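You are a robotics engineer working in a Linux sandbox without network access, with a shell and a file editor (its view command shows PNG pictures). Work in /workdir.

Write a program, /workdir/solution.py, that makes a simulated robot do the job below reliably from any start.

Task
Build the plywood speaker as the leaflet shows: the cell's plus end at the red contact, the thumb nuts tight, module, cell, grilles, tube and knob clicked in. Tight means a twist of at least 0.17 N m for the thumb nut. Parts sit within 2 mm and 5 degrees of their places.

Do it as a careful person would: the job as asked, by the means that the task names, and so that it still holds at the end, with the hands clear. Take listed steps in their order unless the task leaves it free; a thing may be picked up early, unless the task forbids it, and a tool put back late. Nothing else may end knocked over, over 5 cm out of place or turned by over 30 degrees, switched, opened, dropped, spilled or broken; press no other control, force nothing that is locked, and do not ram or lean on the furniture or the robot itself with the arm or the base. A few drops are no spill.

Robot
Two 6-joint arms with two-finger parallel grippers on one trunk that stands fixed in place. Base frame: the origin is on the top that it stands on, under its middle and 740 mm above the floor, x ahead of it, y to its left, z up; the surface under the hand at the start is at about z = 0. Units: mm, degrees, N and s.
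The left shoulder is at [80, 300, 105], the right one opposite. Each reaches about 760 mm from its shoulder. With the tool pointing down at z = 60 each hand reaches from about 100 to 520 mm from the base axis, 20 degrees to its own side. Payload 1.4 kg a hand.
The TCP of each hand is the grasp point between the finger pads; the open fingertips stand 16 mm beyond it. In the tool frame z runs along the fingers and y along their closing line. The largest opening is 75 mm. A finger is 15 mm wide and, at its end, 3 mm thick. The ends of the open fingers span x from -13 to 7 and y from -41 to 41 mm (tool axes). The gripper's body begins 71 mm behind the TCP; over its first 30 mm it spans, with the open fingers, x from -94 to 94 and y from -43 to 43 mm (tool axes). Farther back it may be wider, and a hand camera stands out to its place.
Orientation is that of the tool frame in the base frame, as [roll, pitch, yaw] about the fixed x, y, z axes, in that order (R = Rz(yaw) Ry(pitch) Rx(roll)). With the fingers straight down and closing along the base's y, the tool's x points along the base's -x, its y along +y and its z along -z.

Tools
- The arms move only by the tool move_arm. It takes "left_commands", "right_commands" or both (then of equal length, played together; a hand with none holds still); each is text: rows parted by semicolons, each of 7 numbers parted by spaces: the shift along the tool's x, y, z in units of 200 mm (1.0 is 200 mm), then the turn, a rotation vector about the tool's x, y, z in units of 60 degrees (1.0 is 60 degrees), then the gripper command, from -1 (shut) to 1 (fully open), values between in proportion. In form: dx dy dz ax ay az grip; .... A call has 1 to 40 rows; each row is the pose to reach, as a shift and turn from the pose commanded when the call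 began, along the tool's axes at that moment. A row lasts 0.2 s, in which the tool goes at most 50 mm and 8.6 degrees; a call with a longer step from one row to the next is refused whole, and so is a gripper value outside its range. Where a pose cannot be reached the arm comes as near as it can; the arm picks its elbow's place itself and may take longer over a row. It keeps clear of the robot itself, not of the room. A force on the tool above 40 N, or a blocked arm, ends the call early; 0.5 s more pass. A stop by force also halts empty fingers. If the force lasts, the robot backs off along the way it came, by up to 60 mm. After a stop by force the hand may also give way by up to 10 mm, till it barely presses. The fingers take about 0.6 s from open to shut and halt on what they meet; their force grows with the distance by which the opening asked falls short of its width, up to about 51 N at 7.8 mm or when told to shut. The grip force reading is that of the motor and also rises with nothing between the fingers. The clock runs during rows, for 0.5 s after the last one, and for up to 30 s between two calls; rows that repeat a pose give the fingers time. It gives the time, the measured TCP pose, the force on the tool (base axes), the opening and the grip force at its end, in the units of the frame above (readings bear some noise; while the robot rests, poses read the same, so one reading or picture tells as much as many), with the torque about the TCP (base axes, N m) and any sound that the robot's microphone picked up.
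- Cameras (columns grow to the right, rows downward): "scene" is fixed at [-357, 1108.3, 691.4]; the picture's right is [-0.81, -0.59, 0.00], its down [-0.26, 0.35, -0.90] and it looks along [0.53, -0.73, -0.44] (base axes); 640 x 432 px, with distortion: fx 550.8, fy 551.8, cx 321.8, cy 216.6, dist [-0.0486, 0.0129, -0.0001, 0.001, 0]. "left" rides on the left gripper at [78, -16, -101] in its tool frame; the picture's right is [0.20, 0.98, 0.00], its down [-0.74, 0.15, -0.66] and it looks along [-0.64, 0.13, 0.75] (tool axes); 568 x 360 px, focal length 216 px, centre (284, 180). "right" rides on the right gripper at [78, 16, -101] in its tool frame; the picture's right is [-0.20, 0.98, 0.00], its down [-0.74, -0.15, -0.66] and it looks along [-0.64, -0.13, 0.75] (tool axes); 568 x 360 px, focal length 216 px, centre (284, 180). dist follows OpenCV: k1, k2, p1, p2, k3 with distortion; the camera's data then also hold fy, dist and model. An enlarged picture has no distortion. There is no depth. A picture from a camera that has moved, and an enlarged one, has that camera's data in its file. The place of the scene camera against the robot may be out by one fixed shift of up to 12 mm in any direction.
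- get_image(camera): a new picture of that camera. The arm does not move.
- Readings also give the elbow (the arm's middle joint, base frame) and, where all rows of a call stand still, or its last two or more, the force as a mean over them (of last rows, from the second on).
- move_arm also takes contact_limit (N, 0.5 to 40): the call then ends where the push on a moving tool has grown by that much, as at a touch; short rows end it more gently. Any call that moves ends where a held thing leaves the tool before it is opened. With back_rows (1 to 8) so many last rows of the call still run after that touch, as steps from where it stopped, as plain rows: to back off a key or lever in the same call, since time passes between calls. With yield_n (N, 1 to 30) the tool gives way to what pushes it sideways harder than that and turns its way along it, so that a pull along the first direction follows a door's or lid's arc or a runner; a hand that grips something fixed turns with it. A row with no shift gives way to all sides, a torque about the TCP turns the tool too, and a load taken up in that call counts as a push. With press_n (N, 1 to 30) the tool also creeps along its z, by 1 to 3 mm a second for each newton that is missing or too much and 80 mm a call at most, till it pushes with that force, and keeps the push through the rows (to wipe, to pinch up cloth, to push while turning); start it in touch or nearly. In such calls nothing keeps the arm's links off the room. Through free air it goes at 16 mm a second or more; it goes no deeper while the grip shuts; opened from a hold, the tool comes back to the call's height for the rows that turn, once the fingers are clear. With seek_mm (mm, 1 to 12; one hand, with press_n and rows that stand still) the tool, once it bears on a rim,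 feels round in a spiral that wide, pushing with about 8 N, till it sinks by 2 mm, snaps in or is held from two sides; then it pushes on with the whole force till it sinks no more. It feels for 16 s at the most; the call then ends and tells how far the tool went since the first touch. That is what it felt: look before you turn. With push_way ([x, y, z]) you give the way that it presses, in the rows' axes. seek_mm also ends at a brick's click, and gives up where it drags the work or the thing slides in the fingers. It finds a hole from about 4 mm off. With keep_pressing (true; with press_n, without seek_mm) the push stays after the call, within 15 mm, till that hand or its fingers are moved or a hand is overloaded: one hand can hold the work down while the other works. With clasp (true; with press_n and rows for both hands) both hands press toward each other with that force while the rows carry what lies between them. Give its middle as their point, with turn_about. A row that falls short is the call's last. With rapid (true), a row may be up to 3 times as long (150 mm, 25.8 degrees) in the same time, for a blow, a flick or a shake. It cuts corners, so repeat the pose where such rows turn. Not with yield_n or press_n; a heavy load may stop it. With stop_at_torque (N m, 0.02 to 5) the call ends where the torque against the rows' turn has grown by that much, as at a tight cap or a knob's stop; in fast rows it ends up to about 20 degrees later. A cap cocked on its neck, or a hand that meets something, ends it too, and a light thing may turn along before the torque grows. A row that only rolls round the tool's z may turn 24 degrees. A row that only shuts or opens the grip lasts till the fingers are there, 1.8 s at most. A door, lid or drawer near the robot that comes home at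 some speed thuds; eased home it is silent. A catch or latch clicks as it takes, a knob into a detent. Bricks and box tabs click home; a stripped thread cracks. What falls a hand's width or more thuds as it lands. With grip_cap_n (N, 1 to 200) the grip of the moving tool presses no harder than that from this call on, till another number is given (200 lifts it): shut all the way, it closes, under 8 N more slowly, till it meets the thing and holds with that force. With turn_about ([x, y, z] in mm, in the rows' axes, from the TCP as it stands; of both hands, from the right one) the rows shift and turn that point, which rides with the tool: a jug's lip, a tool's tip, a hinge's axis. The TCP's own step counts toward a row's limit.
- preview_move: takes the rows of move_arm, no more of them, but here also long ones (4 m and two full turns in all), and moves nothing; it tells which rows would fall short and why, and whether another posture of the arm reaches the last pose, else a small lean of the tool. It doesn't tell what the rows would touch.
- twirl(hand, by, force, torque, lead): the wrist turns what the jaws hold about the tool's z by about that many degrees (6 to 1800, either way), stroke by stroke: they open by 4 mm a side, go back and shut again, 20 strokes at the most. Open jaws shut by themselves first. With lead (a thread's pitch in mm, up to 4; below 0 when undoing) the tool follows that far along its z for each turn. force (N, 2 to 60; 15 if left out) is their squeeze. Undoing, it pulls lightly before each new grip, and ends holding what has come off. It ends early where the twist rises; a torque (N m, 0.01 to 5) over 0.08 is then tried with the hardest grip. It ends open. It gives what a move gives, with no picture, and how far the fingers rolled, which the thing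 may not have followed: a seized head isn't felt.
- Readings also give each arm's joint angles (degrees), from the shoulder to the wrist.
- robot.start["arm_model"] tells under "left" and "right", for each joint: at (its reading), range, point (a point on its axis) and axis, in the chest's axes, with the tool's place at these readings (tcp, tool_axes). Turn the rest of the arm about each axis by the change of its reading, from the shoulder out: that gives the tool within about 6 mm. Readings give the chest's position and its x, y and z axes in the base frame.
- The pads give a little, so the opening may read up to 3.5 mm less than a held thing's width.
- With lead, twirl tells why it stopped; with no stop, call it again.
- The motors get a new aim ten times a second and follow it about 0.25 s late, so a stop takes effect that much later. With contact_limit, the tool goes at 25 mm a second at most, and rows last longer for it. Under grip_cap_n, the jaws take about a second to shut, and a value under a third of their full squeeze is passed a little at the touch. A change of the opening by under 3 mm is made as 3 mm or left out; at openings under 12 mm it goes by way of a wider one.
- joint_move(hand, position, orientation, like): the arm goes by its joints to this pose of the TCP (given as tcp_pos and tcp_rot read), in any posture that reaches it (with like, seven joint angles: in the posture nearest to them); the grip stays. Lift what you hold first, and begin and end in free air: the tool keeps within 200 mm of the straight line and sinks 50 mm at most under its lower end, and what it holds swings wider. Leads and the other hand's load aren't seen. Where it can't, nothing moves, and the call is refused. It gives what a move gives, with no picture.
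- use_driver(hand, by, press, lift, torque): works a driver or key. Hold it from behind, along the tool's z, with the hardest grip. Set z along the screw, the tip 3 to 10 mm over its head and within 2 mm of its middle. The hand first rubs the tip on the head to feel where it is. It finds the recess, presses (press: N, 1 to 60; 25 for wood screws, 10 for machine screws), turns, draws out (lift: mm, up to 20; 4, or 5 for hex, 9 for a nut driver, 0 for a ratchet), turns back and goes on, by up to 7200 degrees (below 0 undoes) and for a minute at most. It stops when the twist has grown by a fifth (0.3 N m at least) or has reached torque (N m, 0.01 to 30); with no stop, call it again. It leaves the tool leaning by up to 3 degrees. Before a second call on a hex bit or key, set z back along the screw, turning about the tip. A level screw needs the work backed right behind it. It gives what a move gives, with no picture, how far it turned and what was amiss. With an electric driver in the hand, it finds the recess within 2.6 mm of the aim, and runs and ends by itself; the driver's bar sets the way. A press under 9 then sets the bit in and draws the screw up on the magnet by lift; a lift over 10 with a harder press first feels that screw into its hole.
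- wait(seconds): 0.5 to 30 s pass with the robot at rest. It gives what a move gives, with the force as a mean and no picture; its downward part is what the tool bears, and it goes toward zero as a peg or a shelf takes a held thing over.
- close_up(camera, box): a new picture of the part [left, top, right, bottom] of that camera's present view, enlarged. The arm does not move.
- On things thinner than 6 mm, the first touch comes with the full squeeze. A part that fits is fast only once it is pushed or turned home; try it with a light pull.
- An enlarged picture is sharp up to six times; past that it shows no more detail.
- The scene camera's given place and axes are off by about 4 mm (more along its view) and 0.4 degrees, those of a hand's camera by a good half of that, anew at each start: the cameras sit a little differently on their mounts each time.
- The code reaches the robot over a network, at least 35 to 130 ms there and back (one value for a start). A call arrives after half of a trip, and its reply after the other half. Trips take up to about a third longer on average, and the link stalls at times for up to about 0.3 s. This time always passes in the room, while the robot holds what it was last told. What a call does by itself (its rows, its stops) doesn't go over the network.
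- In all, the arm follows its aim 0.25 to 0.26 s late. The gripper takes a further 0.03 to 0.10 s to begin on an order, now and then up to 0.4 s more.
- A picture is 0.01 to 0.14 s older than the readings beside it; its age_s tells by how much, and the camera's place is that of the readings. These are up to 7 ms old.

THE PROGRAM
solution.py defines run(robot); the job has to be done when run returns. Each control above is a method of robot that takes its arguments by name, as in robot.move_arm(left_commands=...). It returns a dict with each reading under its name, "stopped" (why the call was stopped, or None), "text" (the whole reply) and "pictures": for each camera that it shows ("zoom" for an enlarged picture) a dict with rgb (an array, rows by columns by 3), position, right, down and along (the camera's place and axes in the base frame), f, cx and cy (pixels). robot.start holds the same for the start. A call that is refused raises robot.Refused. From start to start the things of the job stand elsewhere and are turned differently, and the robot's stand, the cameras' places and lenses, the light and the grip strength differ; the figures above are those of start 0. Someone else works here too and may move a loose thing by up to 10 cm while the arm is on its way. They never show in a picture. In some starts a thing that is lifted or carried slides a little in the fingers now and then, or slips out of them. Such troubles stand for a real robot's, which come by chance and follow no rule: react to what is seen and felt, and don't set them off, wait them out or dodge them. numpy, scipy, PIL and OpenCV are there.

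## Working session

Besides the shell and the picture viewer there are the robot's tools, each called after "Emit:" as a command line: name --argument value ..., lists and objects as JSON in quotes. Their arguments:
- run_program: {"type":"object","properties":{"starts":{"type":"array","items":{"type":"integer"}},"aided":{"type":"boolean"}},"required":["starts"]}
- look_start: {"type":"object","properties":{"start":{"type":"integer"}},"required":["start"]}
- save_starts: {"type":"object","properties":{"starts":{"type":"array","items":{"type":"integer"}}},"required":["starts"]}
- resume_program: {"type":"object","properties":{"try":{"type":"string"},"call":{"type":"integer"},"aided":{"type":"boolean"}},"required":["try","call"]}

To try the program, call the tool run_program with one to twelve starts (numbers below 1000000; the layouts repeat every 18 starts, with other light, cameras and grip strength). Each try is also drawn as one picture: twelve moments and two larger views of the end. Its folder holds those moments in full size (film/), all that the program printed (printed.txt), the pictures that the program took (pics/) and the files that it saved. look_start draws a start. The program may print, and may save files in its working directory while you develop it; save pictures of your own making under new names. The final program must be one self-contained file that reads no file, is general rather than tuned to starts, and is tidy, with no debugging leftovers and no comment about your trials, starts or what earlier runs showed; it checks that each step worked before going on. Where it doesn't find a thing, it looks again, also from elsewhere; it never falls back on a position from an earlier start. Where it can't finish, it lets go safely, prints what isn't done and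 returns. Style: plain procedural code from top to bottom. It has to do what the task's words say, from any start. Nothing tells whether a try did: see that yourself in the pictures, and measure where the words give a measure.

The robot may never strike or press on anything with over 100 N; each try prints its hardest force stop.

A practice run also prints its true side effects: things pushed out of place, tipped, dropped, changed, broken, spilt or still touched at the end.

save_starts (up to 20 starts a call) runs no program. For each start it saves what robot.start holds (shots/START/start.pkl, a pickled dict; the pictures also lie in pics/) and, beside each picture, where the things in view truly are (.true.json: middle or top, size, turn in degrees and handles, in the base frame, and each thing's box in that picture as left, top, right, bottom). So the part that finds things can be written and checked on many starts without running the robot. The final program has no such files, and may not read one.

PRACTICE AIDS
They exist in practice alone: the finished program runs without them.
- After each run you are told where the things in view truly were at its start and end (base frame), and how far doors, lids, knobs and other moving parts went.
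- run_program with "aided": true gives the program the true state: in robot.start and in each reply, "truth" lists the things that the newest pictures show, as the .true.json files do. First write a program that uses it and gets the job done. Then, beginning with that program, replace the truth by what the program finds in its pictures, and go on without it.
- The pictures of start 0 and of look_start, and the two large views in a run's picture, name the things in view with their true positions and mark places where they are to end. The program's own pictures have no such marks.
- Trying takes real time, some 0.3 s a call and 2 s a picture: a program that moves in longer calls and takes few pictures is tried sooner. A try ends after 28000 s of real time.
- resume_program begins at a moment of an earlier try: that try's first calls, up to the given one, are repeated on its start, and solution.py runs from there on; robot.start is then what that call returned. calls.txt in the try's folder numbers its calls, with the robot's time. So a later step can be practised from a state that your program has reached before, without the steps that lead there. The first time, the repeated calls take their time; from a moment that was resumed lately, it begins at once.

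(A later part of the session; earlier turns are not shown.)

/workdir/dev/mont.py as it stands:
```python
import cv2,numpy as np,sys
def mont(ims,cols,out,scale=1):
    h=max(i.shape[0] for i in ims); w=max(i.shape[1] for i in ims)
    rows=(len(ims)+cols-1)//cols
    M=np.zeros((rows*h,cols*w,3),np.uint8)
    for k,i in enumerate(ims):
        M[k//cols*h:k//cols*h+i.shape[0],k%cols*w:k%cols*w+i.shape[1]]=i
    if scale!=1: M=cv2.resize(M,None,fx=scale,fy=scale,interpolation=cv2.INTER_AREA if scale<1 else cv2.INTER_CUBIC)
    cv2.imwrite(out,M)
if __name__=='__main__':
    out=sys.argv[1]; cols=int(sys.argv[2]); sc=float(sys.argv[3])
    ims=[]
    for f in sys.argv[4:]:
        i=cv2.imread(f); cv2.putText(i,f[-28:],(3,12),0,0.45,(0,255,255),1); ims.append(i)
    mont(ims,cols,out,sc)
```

```bash
cd /workdir
awk '/PLAN partition/{f=1} f&&/open_to 0 /{print $5; f=0}' runs/04[12]_start*/log.txt | sort -n | tr '\n' ' '; echo; awk '/PLAN cabinet/{f=1} f&&/open_to 0 /{print $5; f=0}' runs/04[12]_start*/log.txt | sort -n | tr '\n' ' '; echo; sed -n '/^def open_to/,/^def /p;/^def straight/,/^def /p;/^def glide/,/^def /p' src/s50_move.py | head -48; sed -n '/^def zoom_on/,/^def /p' src/*.py | head -16; grep -n "TURN_ROUND *=" src/*.py
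```

```text
2.9 2.9 2.9 2.9 2.9 3.0 3.0 3.0 3.0 3.0 3.0 3.0 3.0 3.0 3.0 3.0 3.0 3.0 3.0 3.0 3.0 3.1 3.1 3.1 3.1 3.1 3.1 3.1 3.1 3.1 3.2 3.2 
5.6 5.6 5.7 5.7 5.7 5.7 5.8 5.8 5.8 5.8 5.8 5.8 5.8 5.8 5.8 5.8 5.8 5.8 
def glide(w, hand, way, pace=36.0):
    """Go softly to each of these joint angles in turn."""
    path, way = [], [np.clip(q, LOWEST + 1, HIGHEST - 1) for q in way]
    for a, b in zip([w.arms[hand].q] + way, way):
        length = norm(np.diff([forward(hand, a + (b - a) * part)[:3, 3] for part in (0, 0.5, 1)], axis=0), axis=1).sum()
        turn = max(np.abs(b - a).max(), norm(to_vector(inv(forward(hand, a)) @ forward(hand, b))[3:]))
        path += [a + (b - a) * part for part in eased(int(max(length / pace, turn / 7)) + 3)]
    stopped = follow(w, hand, path)
    if stopped:
        raise Trouble(stopped)


def straight(w, hand, T, pace=25.0):
def straight(w, hand, T, pace=25.0):
    """Move the tool along a straight line to its true pose T."""
    arm = w.arms[hand]
    goal = joints_for(arm, T)
    if room(goal) < 0.5:
        raise Trouble("out of reach")
    glide(w, hand, [goal], pace)


def raised(arm, q, height):
def open_to(w, hand, gap, **options):
    """Set the fingers' opening, the arm holding still."""
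    arm = w.arms[hand]
    arm.grip = float(np.clip(gap / 37.5 - 1, -1, 1))
    return send(w, hand, [arm.aim] * 2, **options)
def zoom_on(w, hand, points, margin=8.0, most=3.6):
    """A close-up of these points of the base frame, or None if they are not in view."""
    seen = apply(inv(true_camera(w.arms[hand])), points)
    uv = seen[:, :2] / np.maximum(seen[:, 2:], 1) * 216 + [284, 180]
    pad = margin * 216 / max(np.median(seen[:, 2]), 40)
    low, high = np.clip(uv.min(0) - pad, 0, [568, 360]), np.clip(uv.max(0) + pad, 0, [568, 360])
    if (high - low).min() < 2 * pad:
        return None
    size = np.array([568, 360]) * max(((high - low) / [568, 360]).max(), 1 / most)
    corner = np.clip((low + high - size) / 2, 0, [568, 360] - size)
    return take_picture(w, hand, np.r_[corner, corner + size])


def bounds(shape):
src/s65_survey.py:6:TURN_ROUND = pose(rz(180))
```

```bash
cd /workdir && wc -l src/*.py && cat src/s00_head.py && cat dev/lib.py && cat dev/harness.py
```

```text
    21 src/s00_head.py
    70 src/s10_geom.py
   108 src/s20_arm.py
   240 src/s30_fit.py
    94 src/s35_filter.py
   151 src/s40_shapes.py
   147 src/s45_colours.py
   271 src/s50_move.py
   250 src/s60_see.py
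   184 src/s65_survey.py
   145 src/s70_plan.py
   281 src/s75_handle.py
    79 src/s78_search.py
   229 src/s80_fit_in.py
   142 src/s85_nuts.py
   167 src/s90_run.py
  2579 total
"""Builds the plywood speaker, part by part, guided by the hand cameras."""
import itertools
import math
from types import SimpleNamespace

import cv2
import numpy as np
from scipy.spatial import ConvexHull
from scipy.spatial.transform import Rotation


class Trouble(Exception):
    """A step did not go as planned."""


class Gone(Trouble):
    """A thing is not where it was thought to be."""

    def __init__(self, thing):
        super().__init__(f"the {thing.kind} is not where it was")
        self.thing = thing
# loads all src/s*.py into this namespace + dev helpers
import glob,pickle,json,time
for _f in sorted(glob.glob('/workdir/src/s*.py')): exec(compile(open(_f).read(),_f,'exec'))
np.set_printoptions(precision=2,suppress=True,linewidth=170)
cv2.setNumThreads(1)
def camT(p): return pose(Rotation.from_matrix(np.array([p['right'],p['down'],p['along']]).T).as_matrix(),p['position'])
def draw(pic,items,sc=1,box=None,gamma=0.7):
    im=(255*(pic['rgb'][...,::-1]/255.)**gamma).astype(np.uint8); x0=y0=0
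    if box: x0,y0,x1,y1=box; im=im[y0:y1,x0:x1]
    im=cv2.resize(im,None,fx=sc,fy=sc,interpolation=cv2.INTER_CUBIC if sc>=1 else cv2.INTER_AREA)
    for k,it in enumerate(items):
        pts,_=visible_edges(pic,it[0],it[1],it[2] if len(it)>2 else ())
        for u,v in (project(pic,apply(it[1],pts))-[x0,y0]+0.5)*sc-0.5:
            cv2.circle(im,(int(round(u*16)),int(round(v*16))),14,[(0,255,0),(255,0,255),(0,255,255),(0,0,255)][k%4],-1,cv2.LINE_AA,4)
    return im
def small(p,n=3):
    q={k:v for k,v in p.items() if k not in('tones','distances')}
    q.update(rgb=cv2.resize(p['rgb'],None,fx=1/n,fy=1/n,interpolation=cv2.INTER_AREA),f=p['f']/n,cx=p['cx']/n,cy=p['cy']/n); return q
from mont import mont
# dev wrapper: logging, annotated pictures, checkpoints
import sys,os,traceback; sys.path.insert(0,'/workdir/dev')
os.environ['OMP_NUM_THREADS']='1'; os.environ['OPENBLAS_NUM_THREADS']='1'
import lib
from lib import *
LOG=open('log.txt','a',buffering=1); N=dict(call=0,pic=0,depth=0)
def log(*a): print('[%d]'%N['call']+' '*N['depth'],*a,file=LOG)
def f(v,n=1): return '('+' '.join(('%.'+str(n)+'f')%x for x in np.ravel(v))+')'
class Spy:
    def __init__(s,r): s.r=r; s.start=r.start; s.Refused=r.Refused
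    def __getattr__(s,k):
        fn=getattr(s.r,k)
        def g(**kw):
            out=fn(**kw); N['call']+=1; t=out.get('text','')
            snd=[l for l in t.split('\n') if any(x in l.lower() for x in('click','thud','crack','sound','heard','short','could not','reach'))]
            if out.get('stopped') or snd or k in('twirl',): log('   !',k,out.get('stopped'),snd, t if k=='twirl' and N.get('verbose') else '')
            return out
        return g
def spy(name,after):
    fn=getattr(lib,name)
    def g(*a,**kw):
        N['depth']+=1
        try: r=fn(*a,**kw)
        finally: N['depth']-=1
        after(r,*a,**kw); return r
    setattr(lib,name,g)
def keep(pic,items,tag):
    N['pic']+=1; os.makedirs('dbg',exist_ok=True); cv2.imwrite('dbg/%03d_%s.jpg'%(N['pic'],tag),draw(pic,items),[1,88]); return N['pic']
def fit_log(r,w,pic,thing,T,spread):
    if not w.surveyed or N.get('quiet'): return
    n=keep(pic,[(SHAPES[thing.kind],r['T'],blockers(w,pic,SHAPES[thing.kind],r['T'],thing))],thing.kind)
    if thing.kind in SMALL_KINDS:
        names={id(s):k for k,s in SHAPES.items()}; arm=w.arms[pic['hand']]
        pickle.dump(dict(pic={k:v for k,v in pic.items() if k not in('tones','distances','colours','rgb','fingers')},jpg=cv2.imencode('.jpg',pic['rgb'],[1,97])[1],gap=arm.gap,T=r['T'],guess=inv(pic['camera'])@T,spread=spread,kind=thing.kind,frame=thing.frame,seat=thing.seat,board=w.marks['board'].pose,cabinet=pose_of(w,w.marks['cabinet']),tool=true_tool(arm),blockers=[(names.get(id(b[0]),'fingers'),b[1],b[2]) for b in blockers(w,pic,SHAPES[thing.kind],r['T'],thing)]),open('dbg/%03d.pkl'%n,'wb'))
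    if not N.get('nofit'): log('fit#%d'%n,thing.kind,'z%.1f'%(pic['f']/216),'e%.2f c%.2f n%d s%.1f'%(r['share'],r['colour'],r['count'],r['strain']),'d',f(r['pose'][:3,3]-T[:3,3]),f(T[:3,:3]@to_vector(inv(T)@r['pose'])[3:]))
spy('fit_thing',fit_log)
_find=lib.find_in
def quiet_find(*a):
    N['quiet']=1; r=_find(*a); N['quiet']=0; return r
lib.find_in=quiet_find
_br=lib.best_rest
def quiet_rest(w,p,t,T):
    N['quiet']=1; r=_br(w,p,t,T); N['quiet']=0; log('best_rest tilt %.0f -> %.0f'%(angle_between(T[:3,2],[0,0,1]),angle_between(r[:3,2],[0,0,1]))); return r
lib.best_rest=quiet_rest
def tl(w,h): T=true_tool(w.arms[h]); return f(T[:3,3])
spy('settle',lambda r,w,h,T,tol,*a:log('settle',r,'tol',tol,f(true_tool(w.arms[h])[:3,3]-T[:3,3]),f(T[:3,:3]@to_vector(inv(T)@true_tool(w.arms[h]))[3:])))
spy('travel',lambda r,w,h,q:log('travel',h,tl(w,h),'q',f(w.arms[h].q,0),'miss',f(w.arms[h].q-q)) if w.surveyed else 0)
spy('open_to',lambda r,w,h,g,**k:log('open_to %.0f gap %.1f force %.0f'%(g,w.arms[h].gap,w.reading[h+'_finger_force'])))
spy('dip',lambda r,w,h,d:log('dip',d,tl(w,h),f(w.reading[h+'_ft_force'])))
spy('plan_move',lambda p,w,t,g,l:log('PLAN',t.kind,f(pose_of(w,t)[:3,3],0),p.hand,'cost %.1f'%p.cost,'lean %.0f'%angle_between(p.tool[:3,2],[0,0,-1]),'stop',None if p.stops is None else f(p.stops[0][:3,3],0),'t=%.0f'%w.reading['t']))
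spy('measure_held',lambda r,w,h,pic=None:log('held',f(w.arms[h].held.pose[:3,3]),'z',f(w.arms[h].held.pose[:3,2],3),'gap %.1f'%w.arms[h].gap))
def things(w):
    for t in w.things: T=pose_of(w,t); log(t.kind,f(T[:3,3]),'yaw %.1f tilt %.1f merit %.1f'%(heading(T[:3,0]),angle_between(T[:3,2],[0,0,1]),t.merit))
def save(w,tag):
    r=w.robot; w.robot=None; pickle.dump((w,dict(N,jobs=len(JOBS))),open(f'state_{tag}.pkl','wb')); w.robot=r; log('SAVED',tag,'call',N['call'],'t',w.reading['t'])
def load(robot,path):
    w,n=pickle.load(open(path,'rb')); w.robot=Spy(robot); w.__dict__.setdefault('hunches',[]); N['call']=n['call']; [a.__dict__.setdefault('bearing',False) for a in w.arms.values()]; [t.__dict__.setdefault(k,None) for t in w.things for k in ('seat','home')]; del JOBS[:len(JOBS)-n.get('jobs',15)]; return w

def rel(w,thing,seat):
    T=inv(w.marks['cabinet'].pose)@pose_of(w,thing); return f(T[:3,3]-seat[:3,3],2)+f(seat[:3,:3]@to_vector(inv(seat)@T)[3:])
def snap(w,hand,pts,tag,margin=14):
    p=zoom_on(w,hand,pts,margin); N['pic']+=1; cv2.imwrite('dbg/%03d_%s.jpg'%(N['pic'],tag),draw(p,[]),[1,90]); log('snap',N['pic'],tag)
for nm in ('sink','push','shake'):
    if hasattr(lib,nm): spy(nm,lambda r,w,h,*a,nm=nm:log(nm,f([x for x in a if np.ndim(x)==0]),tl(w,h),'F',f(w.reading[h+'_ft_force']),'clicks',w.clicks))
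spy('watch',lambda r,w,t,seat,*a:log('watch',rel(w,t,seat)))
spy('lower_in',lambda r,*a:log('lower_in',r))
spy('twist_on',lambda r,w,h:N.setdefault('tw',[]).append('%.2f/%.2f'%(r,w.reading[h+'_moment'][2])))
spy('tighten',lambda r,w,h,n:log('tighten %.2f'%r,' '.join(N.pop('tw',[])),'cab',f(w.marks['cabinet'].pose[:3,3]),'%.1f'%heading(w.marks['cabinet'].pose[:3,0])))
spy('regrip',lambda r,w,h,n,*a:log('regrip nut',f(n.pose[:3,3]),'q6 %.0f'%w.arms[h].q[5],'wall %.0f'%(time.time()-T0),'hold',f(w.reading[OTHER[h]+'_ft_force'],0),'t %.0f'%w.reading['t']))
_settle=lib.settle; _send=lib.send
def send(w,h,aims,**k):
    r=_send(w,h,aims,**k)
    if 'trace' in N: N['trace'].append(w.arms[h].q.copy())
    return r
lib.send=send
def settle(w,h,T,tol,*a):
    N['trace']=[w.arms[h].q.copy()]
    try: r=_settle(w,h,T,tol,*a)
    finally: tr=N.pop('trace')
    if not r and norm(true_tool(w.arms[h])[:3,3]-T[:3,3])>2.5: g=joints_for(w.arms[h],T); log('TRACE goal',f(g,0),' '.join(f(q-g) for q in tr[:8]))
    return r
lib.settle=settle
def truth(w,names=None):
    tr=w.robot.get_image(camera='scene').get('truth')
    if tr is None: return
    for t in (tr if isinstance(tr,list) else tr.get('things',[])):
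        if names is None or any(n in str(t.get('name','')) for n in names): log('TRUTH',t['name'],t['centre'],t['yaw'],t['tilt'],t['foot_top_z'])

JOBS=list_jobs()
def _print(*a):
    log('PRINT',*a); print('[%d]'%N['call'],str(' '.join(map(str,a)))[:90])
    if isinstance(a[-1],Exception) and not isinstance(a[-1],Trouble): log('PRINT CRASH',traceback.format_exc())
lib.print=_print
_install=lib.install
def install(w,task):
    if not hasattr(task,'began'): task.began=1; save(w,'%02d'%(15-len(JOBS))); log('=====',task.kind,'t=%.0f'%w.reading['t'],'wall %.0f'%(time.time()-T0))
    _install(w,task)
    if task.kind!='panel': log('FINAL',task.kind,rel(w,task.thing,task.seat@pose(rz(heading((inv(task.seat)@inv(w.marks['cabinet'].pose)@pose_of(w,task.thing))[:3,0])))))
lib.install=install; T0=time.time()
_survey=lib.survey
def survey(w):
    _study=lib.study_views
    def study(w,views): r=w.robot; w.robot=None; pickle.dump((w,views),open('views.pkl','wb')); w.robot=r; _study(w,views)
    lib.study_views=study; _survey(w); lib.study_views=_study; things(w); save(w,'survey')
lib.survey=survey
spy('find_small',lambda t,w,k,n:log('FOUND',k,f(pose_of(w,t)[:3,3]),'tilt %.0f merit %.2f'%(angle_between(pose_of(w,t)[:3,2],[0,0,1]),t.merit)))
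spy('find_large',lambda t,w,k:log('FOUND',k,f(w.marks[k].pose[:3,3]),'%.1f'%heading(w.marks[k].pose[:3,0])))
START=int(os.getcwd().split('start')[-1].split('_')[0]) if 'start' in os.getcwd() else -1
spy('held_fast',lambda r,w,h:log('held_fast',r,tl(w,h)))
spy('press_on',lambda r,w,t:log('PRESSED',t.kind,'clicked',clicked(w,t)))
def go(robot,state=None,nuts=True,nopush=()):
    if not nuts: lib.screw_down=lambda w,t:None
    if START in nopush:
        _ph=lib.push_home; lib.push_home=lambda w,h,t,*a:_ph(w,h,t,*a) if w.arms[h].held is None or a or not t.press else None
    w=load(robot,state) if state else new_world(Spy(robot))
    try: lib.build(w,JOBS)
    except Exception: log('PRINT CRASH',traceback.format_exc()); raise
    finally: log('END t=%.0f wall %.0f cpu %.0f'%(w.reading['t'],time.time()-T0,time.process_time())); save(w,'end')
```

```bash
cd /workdir && cat src/s90_run.py src/s75_handle.py
```

```text
# ---------------------------------------------------------------- the job

def next_part(w, task):
    """The loose thing of the task's kind that lies nearest to its seat."""
    goal = apply(w.marks["cabinet"].pose, task.seat[:3, 3])
    loose = [thing for thing in w.things if thing.kind == task.kind and not thing.done]
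    return min(loose, key=lambda thing: norm(middle_of(w, thing) - goal)) if loose else find_small(w, task.kind, goal)


def fetch(w, task):
    """Get a part into a hand in a way that lets it go into its seat. Returns it, and the seat as it will lie there."""
    cabinet = w.marks["cabinet"]
    for _ in range(8):
        thing, stops = held_thing(w), None
        if thing is None:
            thing = next_part(w, task)
            plan = plan_move(w, thing, [cabinet.pose @ task.seat], task.entry + 4)
            if not take(w, thing, plan):
                continue
            stops = plan.stops
        cost, T = way_to_put(w, thing, [cabinet.pose @ task.seat], task.entry + 4)
        if stops and way_to_put(w, thing, stops, 10)[1] is not None:
            set_down(w, thing, stops)
        elif cost < 25:
            return thing, inv(cabinet.pose) @ T
        else:
            put_aside(w, thing)
    raise Trouble(f"no grip takes the {task.kind} to its place")


def height_in_seat(w, task, thing):
    """How high a thing stands over the task's seat, or None if it does not lie in it."""
    T = inv(w.marks["cabinet"].pose) @ pose_of(w, thing)
    off = T[:3, 3] - task.seat[:3, 3]
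    inside = norm(off[:2]) < 4.5 and off[2] < task.proud + 4.5 and angle_between(T[:3, 2], task.seat[:3, 2]) < 10
    return off[2] if inside and thing.kind == task.kind and thing.frame not in SIDE else None


def held_square(w, thing):
    """Whether the fingers stand upright over the thing's middle, so that a hard push does not tip it."""
    T = true_tool(w.arms[thing.frame])
    return angle_between(T[:3, 2], [0, 0, -1]) < 17 and norm((middle_of(w, thing) - apply(T, [0, 0, 11]))[:2]) < 10


def put_in(w, task):
    """Fetch a part, put it into its seat and let go. A nut that its stud has caught is never pulled away."""
    thing, seat = fetch(w, task)
    hand = thing.frame
    try:
        lead_in(w, thing, task, seat)
    except Trouble:
        if thing.kind != "nut" or not held_fast(w, hand):
            raise
    if thing.kind != "nut":
        push_home(w, hand, task, 54 if held_square(w, thing) else 12)
    task.thing, thing.shunned, thing.seat = thing, [], seat
    let_go(w, hand, "cabinet")
    if thing.kind == "nut":
        thing.pose = shift(z=task.proud) @ seat
    if thing.kind != "panel":
        sight(w, hand, thing, 2)


def install(w, task):
    """Put one part in its place and make it fast; after a trouble this goes on where it was."""
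    if task.thing is None:
        task.thing = next((thing for thing in w.things if height_in_seat(w, task, thing) is not None), None)
    if task.thing is None:
        put_in(w, task)
    if task.kind == "panel":
        close_cabinet(w)
        return
    for _ in range(4):
        height = height_in_seat(w, task, task.thing)
        if clicked(w, task):
            return
        if height is None:
            task.thing = None
            raise Trouble(f"the {task.kind} does not sit in its place")
        if task.kind == "nut":
            screw_down(w, task)
            return
        if task.press is None and height < 1.6:
            return
        press_on(w, task)
    raise Trouble(f"the {task.kind} does not go home")


def clear_hands(w):
    """Lift the hands off the work. Returns a thing that has slipped from the fingers, if any."""
    lost = None
    for hand, arm in w.arms.items():
        if arm.held and abs(arm.gap - arm.held.width) > 4.5:
            lost, arm.held = arm.held, None
            set_pose(w, lost, pose_of(w, lost), "base" if lost.kind in LANDMARKS else "board")
        arm.bearing = False
        if true_tool(arm)[2, 3] < 135:
            relax(w, hand)
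            if arm.held is None and arm.grip < -0.99 and arm.gap > 2:
                open_to(w, hand, arm.gap + 14)
            rise(w, hand, min(50, 140 - true_tool(arm)[2, 3]))
    return lost


def persist(w, step, *arguments):
    """Do a step; after a trouble lift the hands, find what is missing and try again."""
    missing = []
    for attempt in range(10):
        try:
            if attempt:
                missing += filter(None, [clear_hands(w)])
            while missing:
                find_again(w, missing.pop())
            step(w, *arguments)
            return
        except Exception as trouble:
            print("trouble:", trouble)
            if isinstance(trouble, Gone):
                missing.append(trouble.thing)
                for task in arguments:
                    task.thing = None if task.thing is trouble.thing else task.thing
    raise Trouble("too many troubles")


def find_the_rest(w):
    """Look for what the survey has missed; what stays hidden is looked for again when its turn comes."""
    for kind in SMALL_KINDS:
        for _ in range(KINDS[kind][0] - sum(thing.kind == kind for thing in w.things)):
            hunches = [thing for thing in w.hunches if thing.kind == kind and not overlaps(w, thing)]
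            try:
                find_small(w, kind, middle_of(w, (hunches + [w.marks["board"]])[0]))
            except Trouble as trouble:
                print("trouble:", trouble)


def leave(w):
    """Put down what is still held and take both hands away."""
    for _ in range(3):
        try:
            clear_hands(w)
            if held_thing(w):
                put_aside(w, held_thing(w))
            for hand in SIDE:
                park(w, hand)
            return
        except Exception as trouble:
            print("trouble:", trouble)
    print("Not done: taking the hands clear")


def build(w, jobs):
    try:
        if not w.surveyed:
            persist(w, survey)
            find_the_rest(w)
            persist(w, place_cabinet)
        while jobs:
            w.task, jobs[0].clicks = jobs[0], w.clicks
            persist(w, install, jobs[0])
            jobs.pop(0).thing.done = True
    except Trouble as trouble:
        print(f"Stopped: {trouble}. Not done:", ", ".join(task.kind for task in jobs))
    leave(w)


def run(robot):
    build(new_world(robot), list_jobs())
# ---------------------------------------------------------------- taking things and setting them down

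def corners_of(thing, T):
    return apply(T, np.vstack(SHAPES[thing.kind]["corners"]))


def held_thing(w):
    return next((arm.held for arm in w.arms.values() if arm.held), None)


def look(w, hand):
    """Learn from a wide picture where the hand is against the landmarks. Returns those that it confirms."""
    pic = take_picture(w, hand)
    return [name for name in standing_marks(w) if track(w, pic, name)]


def rests_at(w, kind, place):
    """The tilts at which such a thing can rest at this place, each with the height that it has then."""
    rests = [(tilt, height + ground_height(w, place[None, :2], tilt)[0]) for tilt, height in rests_of(kind)]
    return [rest for rest in rests if np.isfinite(rest[1])]


def at_ease(w, thing, T):
    """Pose T with the tilt of the nearest way in which such a thing rests, and its height if it is near that."""
    slope = angle_between(T[:3, 2], [0, 0, 1])
    tilt, height = min(rests_at(w, thing.kind, T[:3, 3]), key=lambda rest: abs(rest[0] - slope) + 0.3 * abs(T[2, 3] - rest[1]))
    middle = bounds(SHAPES[thing.kind])[0]
    R = turn_onto(T[:3, 2], (rz(heading(T[:3, 2])) @ ry(tilt))[:, 2]) @ T[:3, :3]
    T = pose(R, apply(T, middle) - R @ middle)
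    drop = T[2, 3] - height
    return shift(z=-drop) @ T if drop < 4.5 else T


def in_line(w, thing, T):
    """Pose T moved into line with the thing's seat, at the height that it has."""
    seat = w.marks["cabinet"].pose @ thing.seat
    seat = seat @ pose(rz(heading((inv(seat) @ T)[:3, 0]))) if thing.kind in ROUND else seat
    return shift(z=T[2, 3] - seat[2, 3]) @ seat


def best_rest(w, pic, thing, T):
    """Of all the ways in which a round thing may rest where it is seen, the one that the picture bears out best."""
    eye, centre, poses = pic["camera"][:3, 3], bounds(SHAPES[thing.kind])[0], [T]
    middle = apply(T, centre)
    for tilt, height in rests_at(w, thing.kind, middle):
        level = height + (ry(tilt) @ centre)[2]
        place = eye + (middle - eye) * (level - eye[2]) / (middle[2] - eye[2])
        poses += [pose(tipped(thing.kind, yaw, tilt), place) @ shift(*-centre) for yaw in range(0, 360 if tilt % 180 else 1, 30)]
    fits = [fit_thing(w, pic, thing, U, spread_for(U, [3, 3, 0.7, 1, 1, 10])) for U in poses]
    return max(fits, key=lambda found: (support(found) + 2 * found["pose"][2, 2]) * found["colour"])["pose"]


def sight(w, hand, thing, doubt):
    """Measure a thing that lies within about doubt mm of where it is expected. Returns how sure that is, or 0."""
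    seen = look(w, hand)
    if thing.kind in LANDMARKS:
        return float(thing.kind in seen)
    pic = zoom_on(w, hand, corners_of(thing, pose_of(w, thing)), 6 + 2 * doubt)
    if pic is None:
        return 0.0
    if thing.frame == "cabinet":
        track(w, pic, "cabinet")
    T = pose_of(w, thing)
    free = fit_thing(w, pic, thing, T, spread_for(T, [doubt, doubt, 2, 4, 4, 1.5 * doubt]))
    if thing.kind in SWAY and thing.frame == "board" and 0.15 < merit_of(free) < (0.5 if thing.home is None else 1):
        T = best_rest(w, pic, thing, free["pose"])
        free = fit_thing(w, pic, thing, T, spread_for(T, [2, 2, 2, 4, 4, 4]))
    if thing.seat is None:
        T, sigmas = at_ease(w, thing, free["pose"]), [2.5, 2.5, 0.5 if thing.frame == "board" else 2, 0.5, 0.5, 2]
    else:
        T, sigmas = in_line(w, thing, free["pose"]), [0.4, 0.4, 3, 0.7, 0.7, 0.7]
    level = fit_thing(w, pic, thing, T, spread_for(T, sigmas))
    sunk = thing.seat is None and free["pose"][2, 3] < T[2, 3] - 1.5
    found = level if level["share"] > free["share"] - 0.13 - 0.15 * sunk and level["strain"] < 4 else free
    if thing.kind == "cell" and thing.seat is None:
        T = found["pose"] @ pose(rx(180), (0, 0, -1.8))
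        found = max(found, fit_thing(w, pic, thing, T, spread_for(T, [2, 2, 0.5, 0.5, 0.5, 1])), key=lambda end: end["colour"])
    merit = merit_of(dict(found, strain=free["strain"], colour=max(found["colour"], 0.65 * (thing.kind == "knob"))))
    if merit < 0.33:
        return 0.0
    set_pose(w, thing, found["pose"], thing.frame)
    return merit


def measure_held(w, hand, pic=None):
    """See how the thing sits in the fingers: as it was taken, slid down, or else shifted and turned in any way."""
    arm, thing = w.arms[hand], w.arms[hand].held
    if abs(arm.gap - thing.width) > 4.5:
        raise Trouble(f"the {thing.kind} has slipped from the fingers")
    pic = pic or zoom_on(w, hand, corners_of(thing, pose_of(w, thing)), 10)
    T, fits = true_tool(arm), []
    down = np.r_[-T[2, :3] * [1, 0, 1] @ thing.anchor[:3, :3], 0, 0, 0]
    for slide, sigmas, penalty, enough in ((0, [thing.play, 0.5, 0.5, 0.5, 0.8, 0.8], 0, 0.72),
                                           (4, [thing.play, 0.5, 0.5, 0.5, 2, 0.8], 0.04, 0.7),
                                           (0, [4, 0.7, 3, 1.5, 7, 3], 0.09, 0.55), (0, [8, 1, 6, 3, 18, 5], 0.16, 0)):
        spread = spread_for(thing.anchor, sigmas) + np.outer(down, down) * 0.4 * slide ** 2
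        found = fit_thing(w, pic, thing, T @ thing.anchor @ shift(*down[:3] * slide), spread)
        fits.append((found["share"] - penalty - min(0.008 * found["strain"] ** 2, 0.2), found))
        if found["share"] > enough and found["strain"] < 2.3 + 1.7 * (len(fits) > 1):
            break
    found = max(fits, key=lambda entry: entry[0])[1]
    if found["share"] < 0.4:
        raise Trouble(f"the {thing.kind} is not seen in the fingers")
    thing.pose = inv(T) @ found["pose"]
    if found is not fits[0][1]:
        thing.anchor = thing.pose
    elif thing.play > 0.6:
        thing.anchor = shift(x=thing.pose[0, 3] - thing.anchor[0, 3]) @ thing.anchor
    thing.play = 0.6


def widest_opening(w, thing, T, width):
    """The widest useful opening at which the fingers still stay clear of what stands beside the thing."""
    solids = obstacles(w, [thing])
    gaps = [min(width + more, 75) for more in (18, 13, 9, 6)]
    free = [clearances(solids, T[None], hand_points(gap), 2.5, 0.01)[0] for gap in gaps]
    return gaps[int(np.argmax(np.array(free) > max(free) - 0.3))]


def share_in_view(w, arm, thing, T):
    """How much of what the camera could show of a thing it would show with the tool at pose T."""
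    pic = {"camera": T @ camera_mount(arm), "f": 216, "cx": 284, "cy": 180, "rgb": np.empty((360, 568)),
           "fingers": (fingers_shape(75), inv(camera_mount(arm)), 0.8)}
    shape, seen = SHAPES[thing.kind], inv(pic["camera"]) @ pose_of(w, thing)
    shown = visible_edges(pic, shape, seen, blockers(w, pic, shape, seen, thing)[1:])[0]
    return len(shown) / max(len(visible_edges(dict(pic, f=20), shape, seen)[0]), 1)


def vantage(w, arm, thing, q):
    """Joint angles near q from which the camera sees the thing past what stands beside it."""
    T, solids, choices = true_tool(arm, q), obstacles(w), []
    for x, y, z in ((0, 0, 0), (-25, 0, 10), (-50, 0, 25), (0, 40, 25), (0, -40, 25), (-30, 40, 45), (-30, -40, 45)):
        U = shift(z=z) @ T @ shift(x, y)
        joints = joints_for(arm, U)
        free = min(clearances(solids, U[None], hand_points(75))[0], own_gap(arm.hand, joints, hand_points(75)))
        if not choices or room(joints) > 2 and free > 6:
            choices.append((min(share_in_view(w, arm, thing, U), 0.8) - 0.01 * len(choices), joints))
    return q if thing.kind in LANDMARKS else max(choices, key=lambda choice: choice[0])[1]


def take(w, thing, plan):
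    """Look at the thing from above, grip it as planned and lift it. False: it lies elsewhere than planned."""
    hand, arm = plan.hand, w.arms[plan.hand]
    planned = pose_of(w, thing)
    relation = inv(planned) @ plan.tool
    height = corners_of(thing, planned)[:, 2].max() - apply(plan.tool, [0, 0, 16])[2]
    arm.grip = widest_opening(w, thing, plan.tool, 23 if thing.kind == "module" else plan.grip.width) / 37.5 - 1
    above = raised(arm, joints_for(arm, plan.tool), height + 18)
    reach(w, hand, vantage(w, arm, thing, above))
    for lift, doubt, tolerance in ((min(height + 3, 16), 5, 1.5), (0, 1.5, 0.8)):
        in_view = lift or thing.kind in LANDMARKS or share_in_view(w, arm, thing, true_tool(arm)) > 0.6
        if in_view and not sight(w, hand, thing, doubt):
            thing.shunned.append(arm.q)
            raise Gone(thing)
        T = pose_of(w, thing) @ relation
        if norm(to_vector(inv(plan.tool) @ T)) > 18:
            return False
        if lift and norm(true_tool(arm)[:2, 3] - T[:2, 3]) > 20:
            travel(w, hand, raised(arm, joints_for(arm, T), height + 18))
        straight(w, hand, shift(z=lift) @ T)
        arrived = settle(w, hand, shift(z=lift) @ T, tolerance)
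    if not arrived and norm(to_vector(inv(T) @ true_tool(arm))[:3] * [0.6, 0.6, 1]) > 2.5:
        thing.shunned.append(arm.q)
        raise Trouble(f"the fingers do not get to the {thing.kind}")
    held = inv(true_tool(arm)) @ pose_of(w, thing)
    open_to(w, hand, 0)
    if abs(arm.gap - plan.grip.width + 1) > 3.5:
        thing.shunned.append(arm.q)
        raise Trouble(f"the fingers missed the {thing.kind}")
    arm.held, thing.frame, thing.width, thing.play, thing.seat, thing.home = thing, hand, arm.gap, 1.0, None, None
    thing.pose = thing.anchor = centred(held, inv(relation))
    if thing.kind in LANDMARKS:
        loosen(w, thing.kind, [3, 3, 1.5, 1, 1, 1.5], forget=True)
    rise(w, hand, 24)
    measure_held(w, hand)
    return True


def centred(before, planned):
    """How a thing sits once the pads have shut on it: they leave it only its shift and turn in their plane."""
    move = to_vector(before @ inv(planned) @ shift(z=10))
    return from_vector(move * [1, 0, 1, 0, 1, 0]) @ shift(z=-10) @ planned


def pressing(arm, force):
    """What the joints' aims must lead by for the tool to push straight down with this force."""
    return jacobian(arm.hand, arm.q)[2] * -force / STIFFNESS


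def dip(w, hand, distance):
    """Lower the tool a few mm by the shoulder alone, so that the wrist's friction keeps its aim."""
    arm = w.arms[hand]
    step = np.eye(6)[1] * (distance / -jacobian(hand, arm.q)[2, 1] + arm.drag[:, 1].mean())
    return send(w, hand, [at_rest(arm, arm.q) + step * part for part in (0.5, 0.75, 1, 1)])


def relax(w, hand):
    """Take all push off the tool."""
    arm = w.arms[hand]
    send(w, hand, [at_rest(arm, arm.q)] * 2)


def let_go(w, hand, frame):
    """Open the fingers a little and rise off the thing, which now belongs to the given frame."""
    arm, thing = w.arms[hand], w.arms[hand].held
    relax(w, hand)
    set_pose(w, thing, pose_of(w, thing), frame)
    arm.held = None
    open_to(w, hand, max(widest_opening(w, thing, true_tool(arm), thing.width + 1), 13))
    rise(w, hand, corners_of(thing, pose_of(w, thing))[:, 2].max() - apply(true_tool(arm), [0, 0, 16])[2] + 14)


def set_down(w, thing, stops):
    """Put the held thing on the mat at one of these poses."""
    hand, arm = thing.frame, w.arms[thing.frame]
    _, T = way_to_put(w, thing, stops, 10)
    if T is None:
        raise Trouble(f"the {thing.kind} cannot be set down as it is held")
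    on_board = inv(w.marks["board"].pose) @ T
    reach(w, hand, raised(arm, joints_for(arm, T @ inv(thing.pose)), 18))
    look(w, hand)
    measure_held(w, hand)
    goal = shift(z=2) @ w.marks["board"].pose @ on_board @ inv(thing.pose)
    straight(w, hand, goal)
    settle(w, hand, goal, 2.0)
    dip(w, hand, 5)
    let_go(w, hand, "base" if thing.kind in LANDMARKS else "board")
    if thing.kind not in LANDMARKS:
        T = pose_of(w, thing)
        set_pose(w, thing, pose(turn_onto(T[:3, 2], stops[0][:3, 2] * [1, 1, 1]) @ T[:3, :3], [*T[:2, 3], stops[0][2, 3]]), "board")
    sight(w, hand, thing, 5)


def put_aside(w, thing):
    """Set the held thing down on the nearest free spot: in a way in which it rests, or else as it is held."""
    here, depth = pose_of(w, thing)[:3, 3], carried_points(w.arms[thing.frame])[:, 2].max()
    for as_held, rest in itertools.product((False, True), mat_rests(thing.kind)):
        for stop in itertools.islice(resting_places(w, thing, here, rest), 40):
            spot = np.r_[stop[:2, 3], w.marks["board"].pose[2, 3] + depth + 1]
            stops = [stop] + [tool(spot, yaw) @ thing.pose for yaw in range(0, 360, 45)] if as_held else swayed(thing.kind, stop)
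            if way_to_put(w, thing, stops, 10)[0] < 12 + 12 * as_held:
                set_down(w, thing, stops)
                return
    raise Trouble(f"there is no place to set the {thing.kind} down")


def cabinet_place(w, ignored=()):
    """Where both hands can work on the cabinet: along the board's near edge, near the robot's middle."""
    cabinet, board = w.marks["cabinet"], w.marks["board"].pose
    solids = obstacles(w, [cabinet, *ignored])
    places = [board @ pose(rz(-90), (-100, y, 60)) for y in range(-45, 61, 5)]
    return min(places, key=lambda T: abs(T[1, 3] - 10) + 30 * max(12 - free_gap(solids, "cabinet", T), 0))


def make_room(w):
    """Move the nuts that keep the cabinet so far to one side that its far studs would be hard to reach."""
    nuts = [thing for thing in w.things if thing.kind == "nut"]
    goal = cabinet_place(w, nuts)
    for nut in nuts:
        here = middle_of(w, nut)
        if (np.abs(apply(inv(goal), here)[:2]) < [160, 77]).all() and abs(cabinet_place(w)[1, 3]) > max(95, abs(goal[1, 3]) + 10):
            stop = next(T for T in resting_places(w, nut, here, mat_rests("nut")[0]) if T[0, 3] > goal[0, 3] + 85)
            plan = plan_move(w, nut, [stop], 10)
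            if not take(w, nut, plan):
                raise Trouble("the nut lies elsewhere than it seemed")
            set_down(w, nut, plan.stops or swayed("nut", stop))


def place_cabinet(w):
    cabinet = w.marks["cabinet"]
    if held_thing(w):
        put_aside(w, held_thing(w))
    make_room(w)
    for _ in range(4):
        goal = cabinet_place(w)
        off = to_vector(inv(goal) @ cabinet.pose)
        if abs(off[0]) < 20 and -6 < off[1] < 12 and norm(off[3:5]) < 1.5 and abs(off[5]) < 4:
            return
        plan = plan_move(w, cabinet, [goal], 15)
        if take(w, cabinet, plan):
            set_down(w, cabinet, plan.stops or [goal])
```

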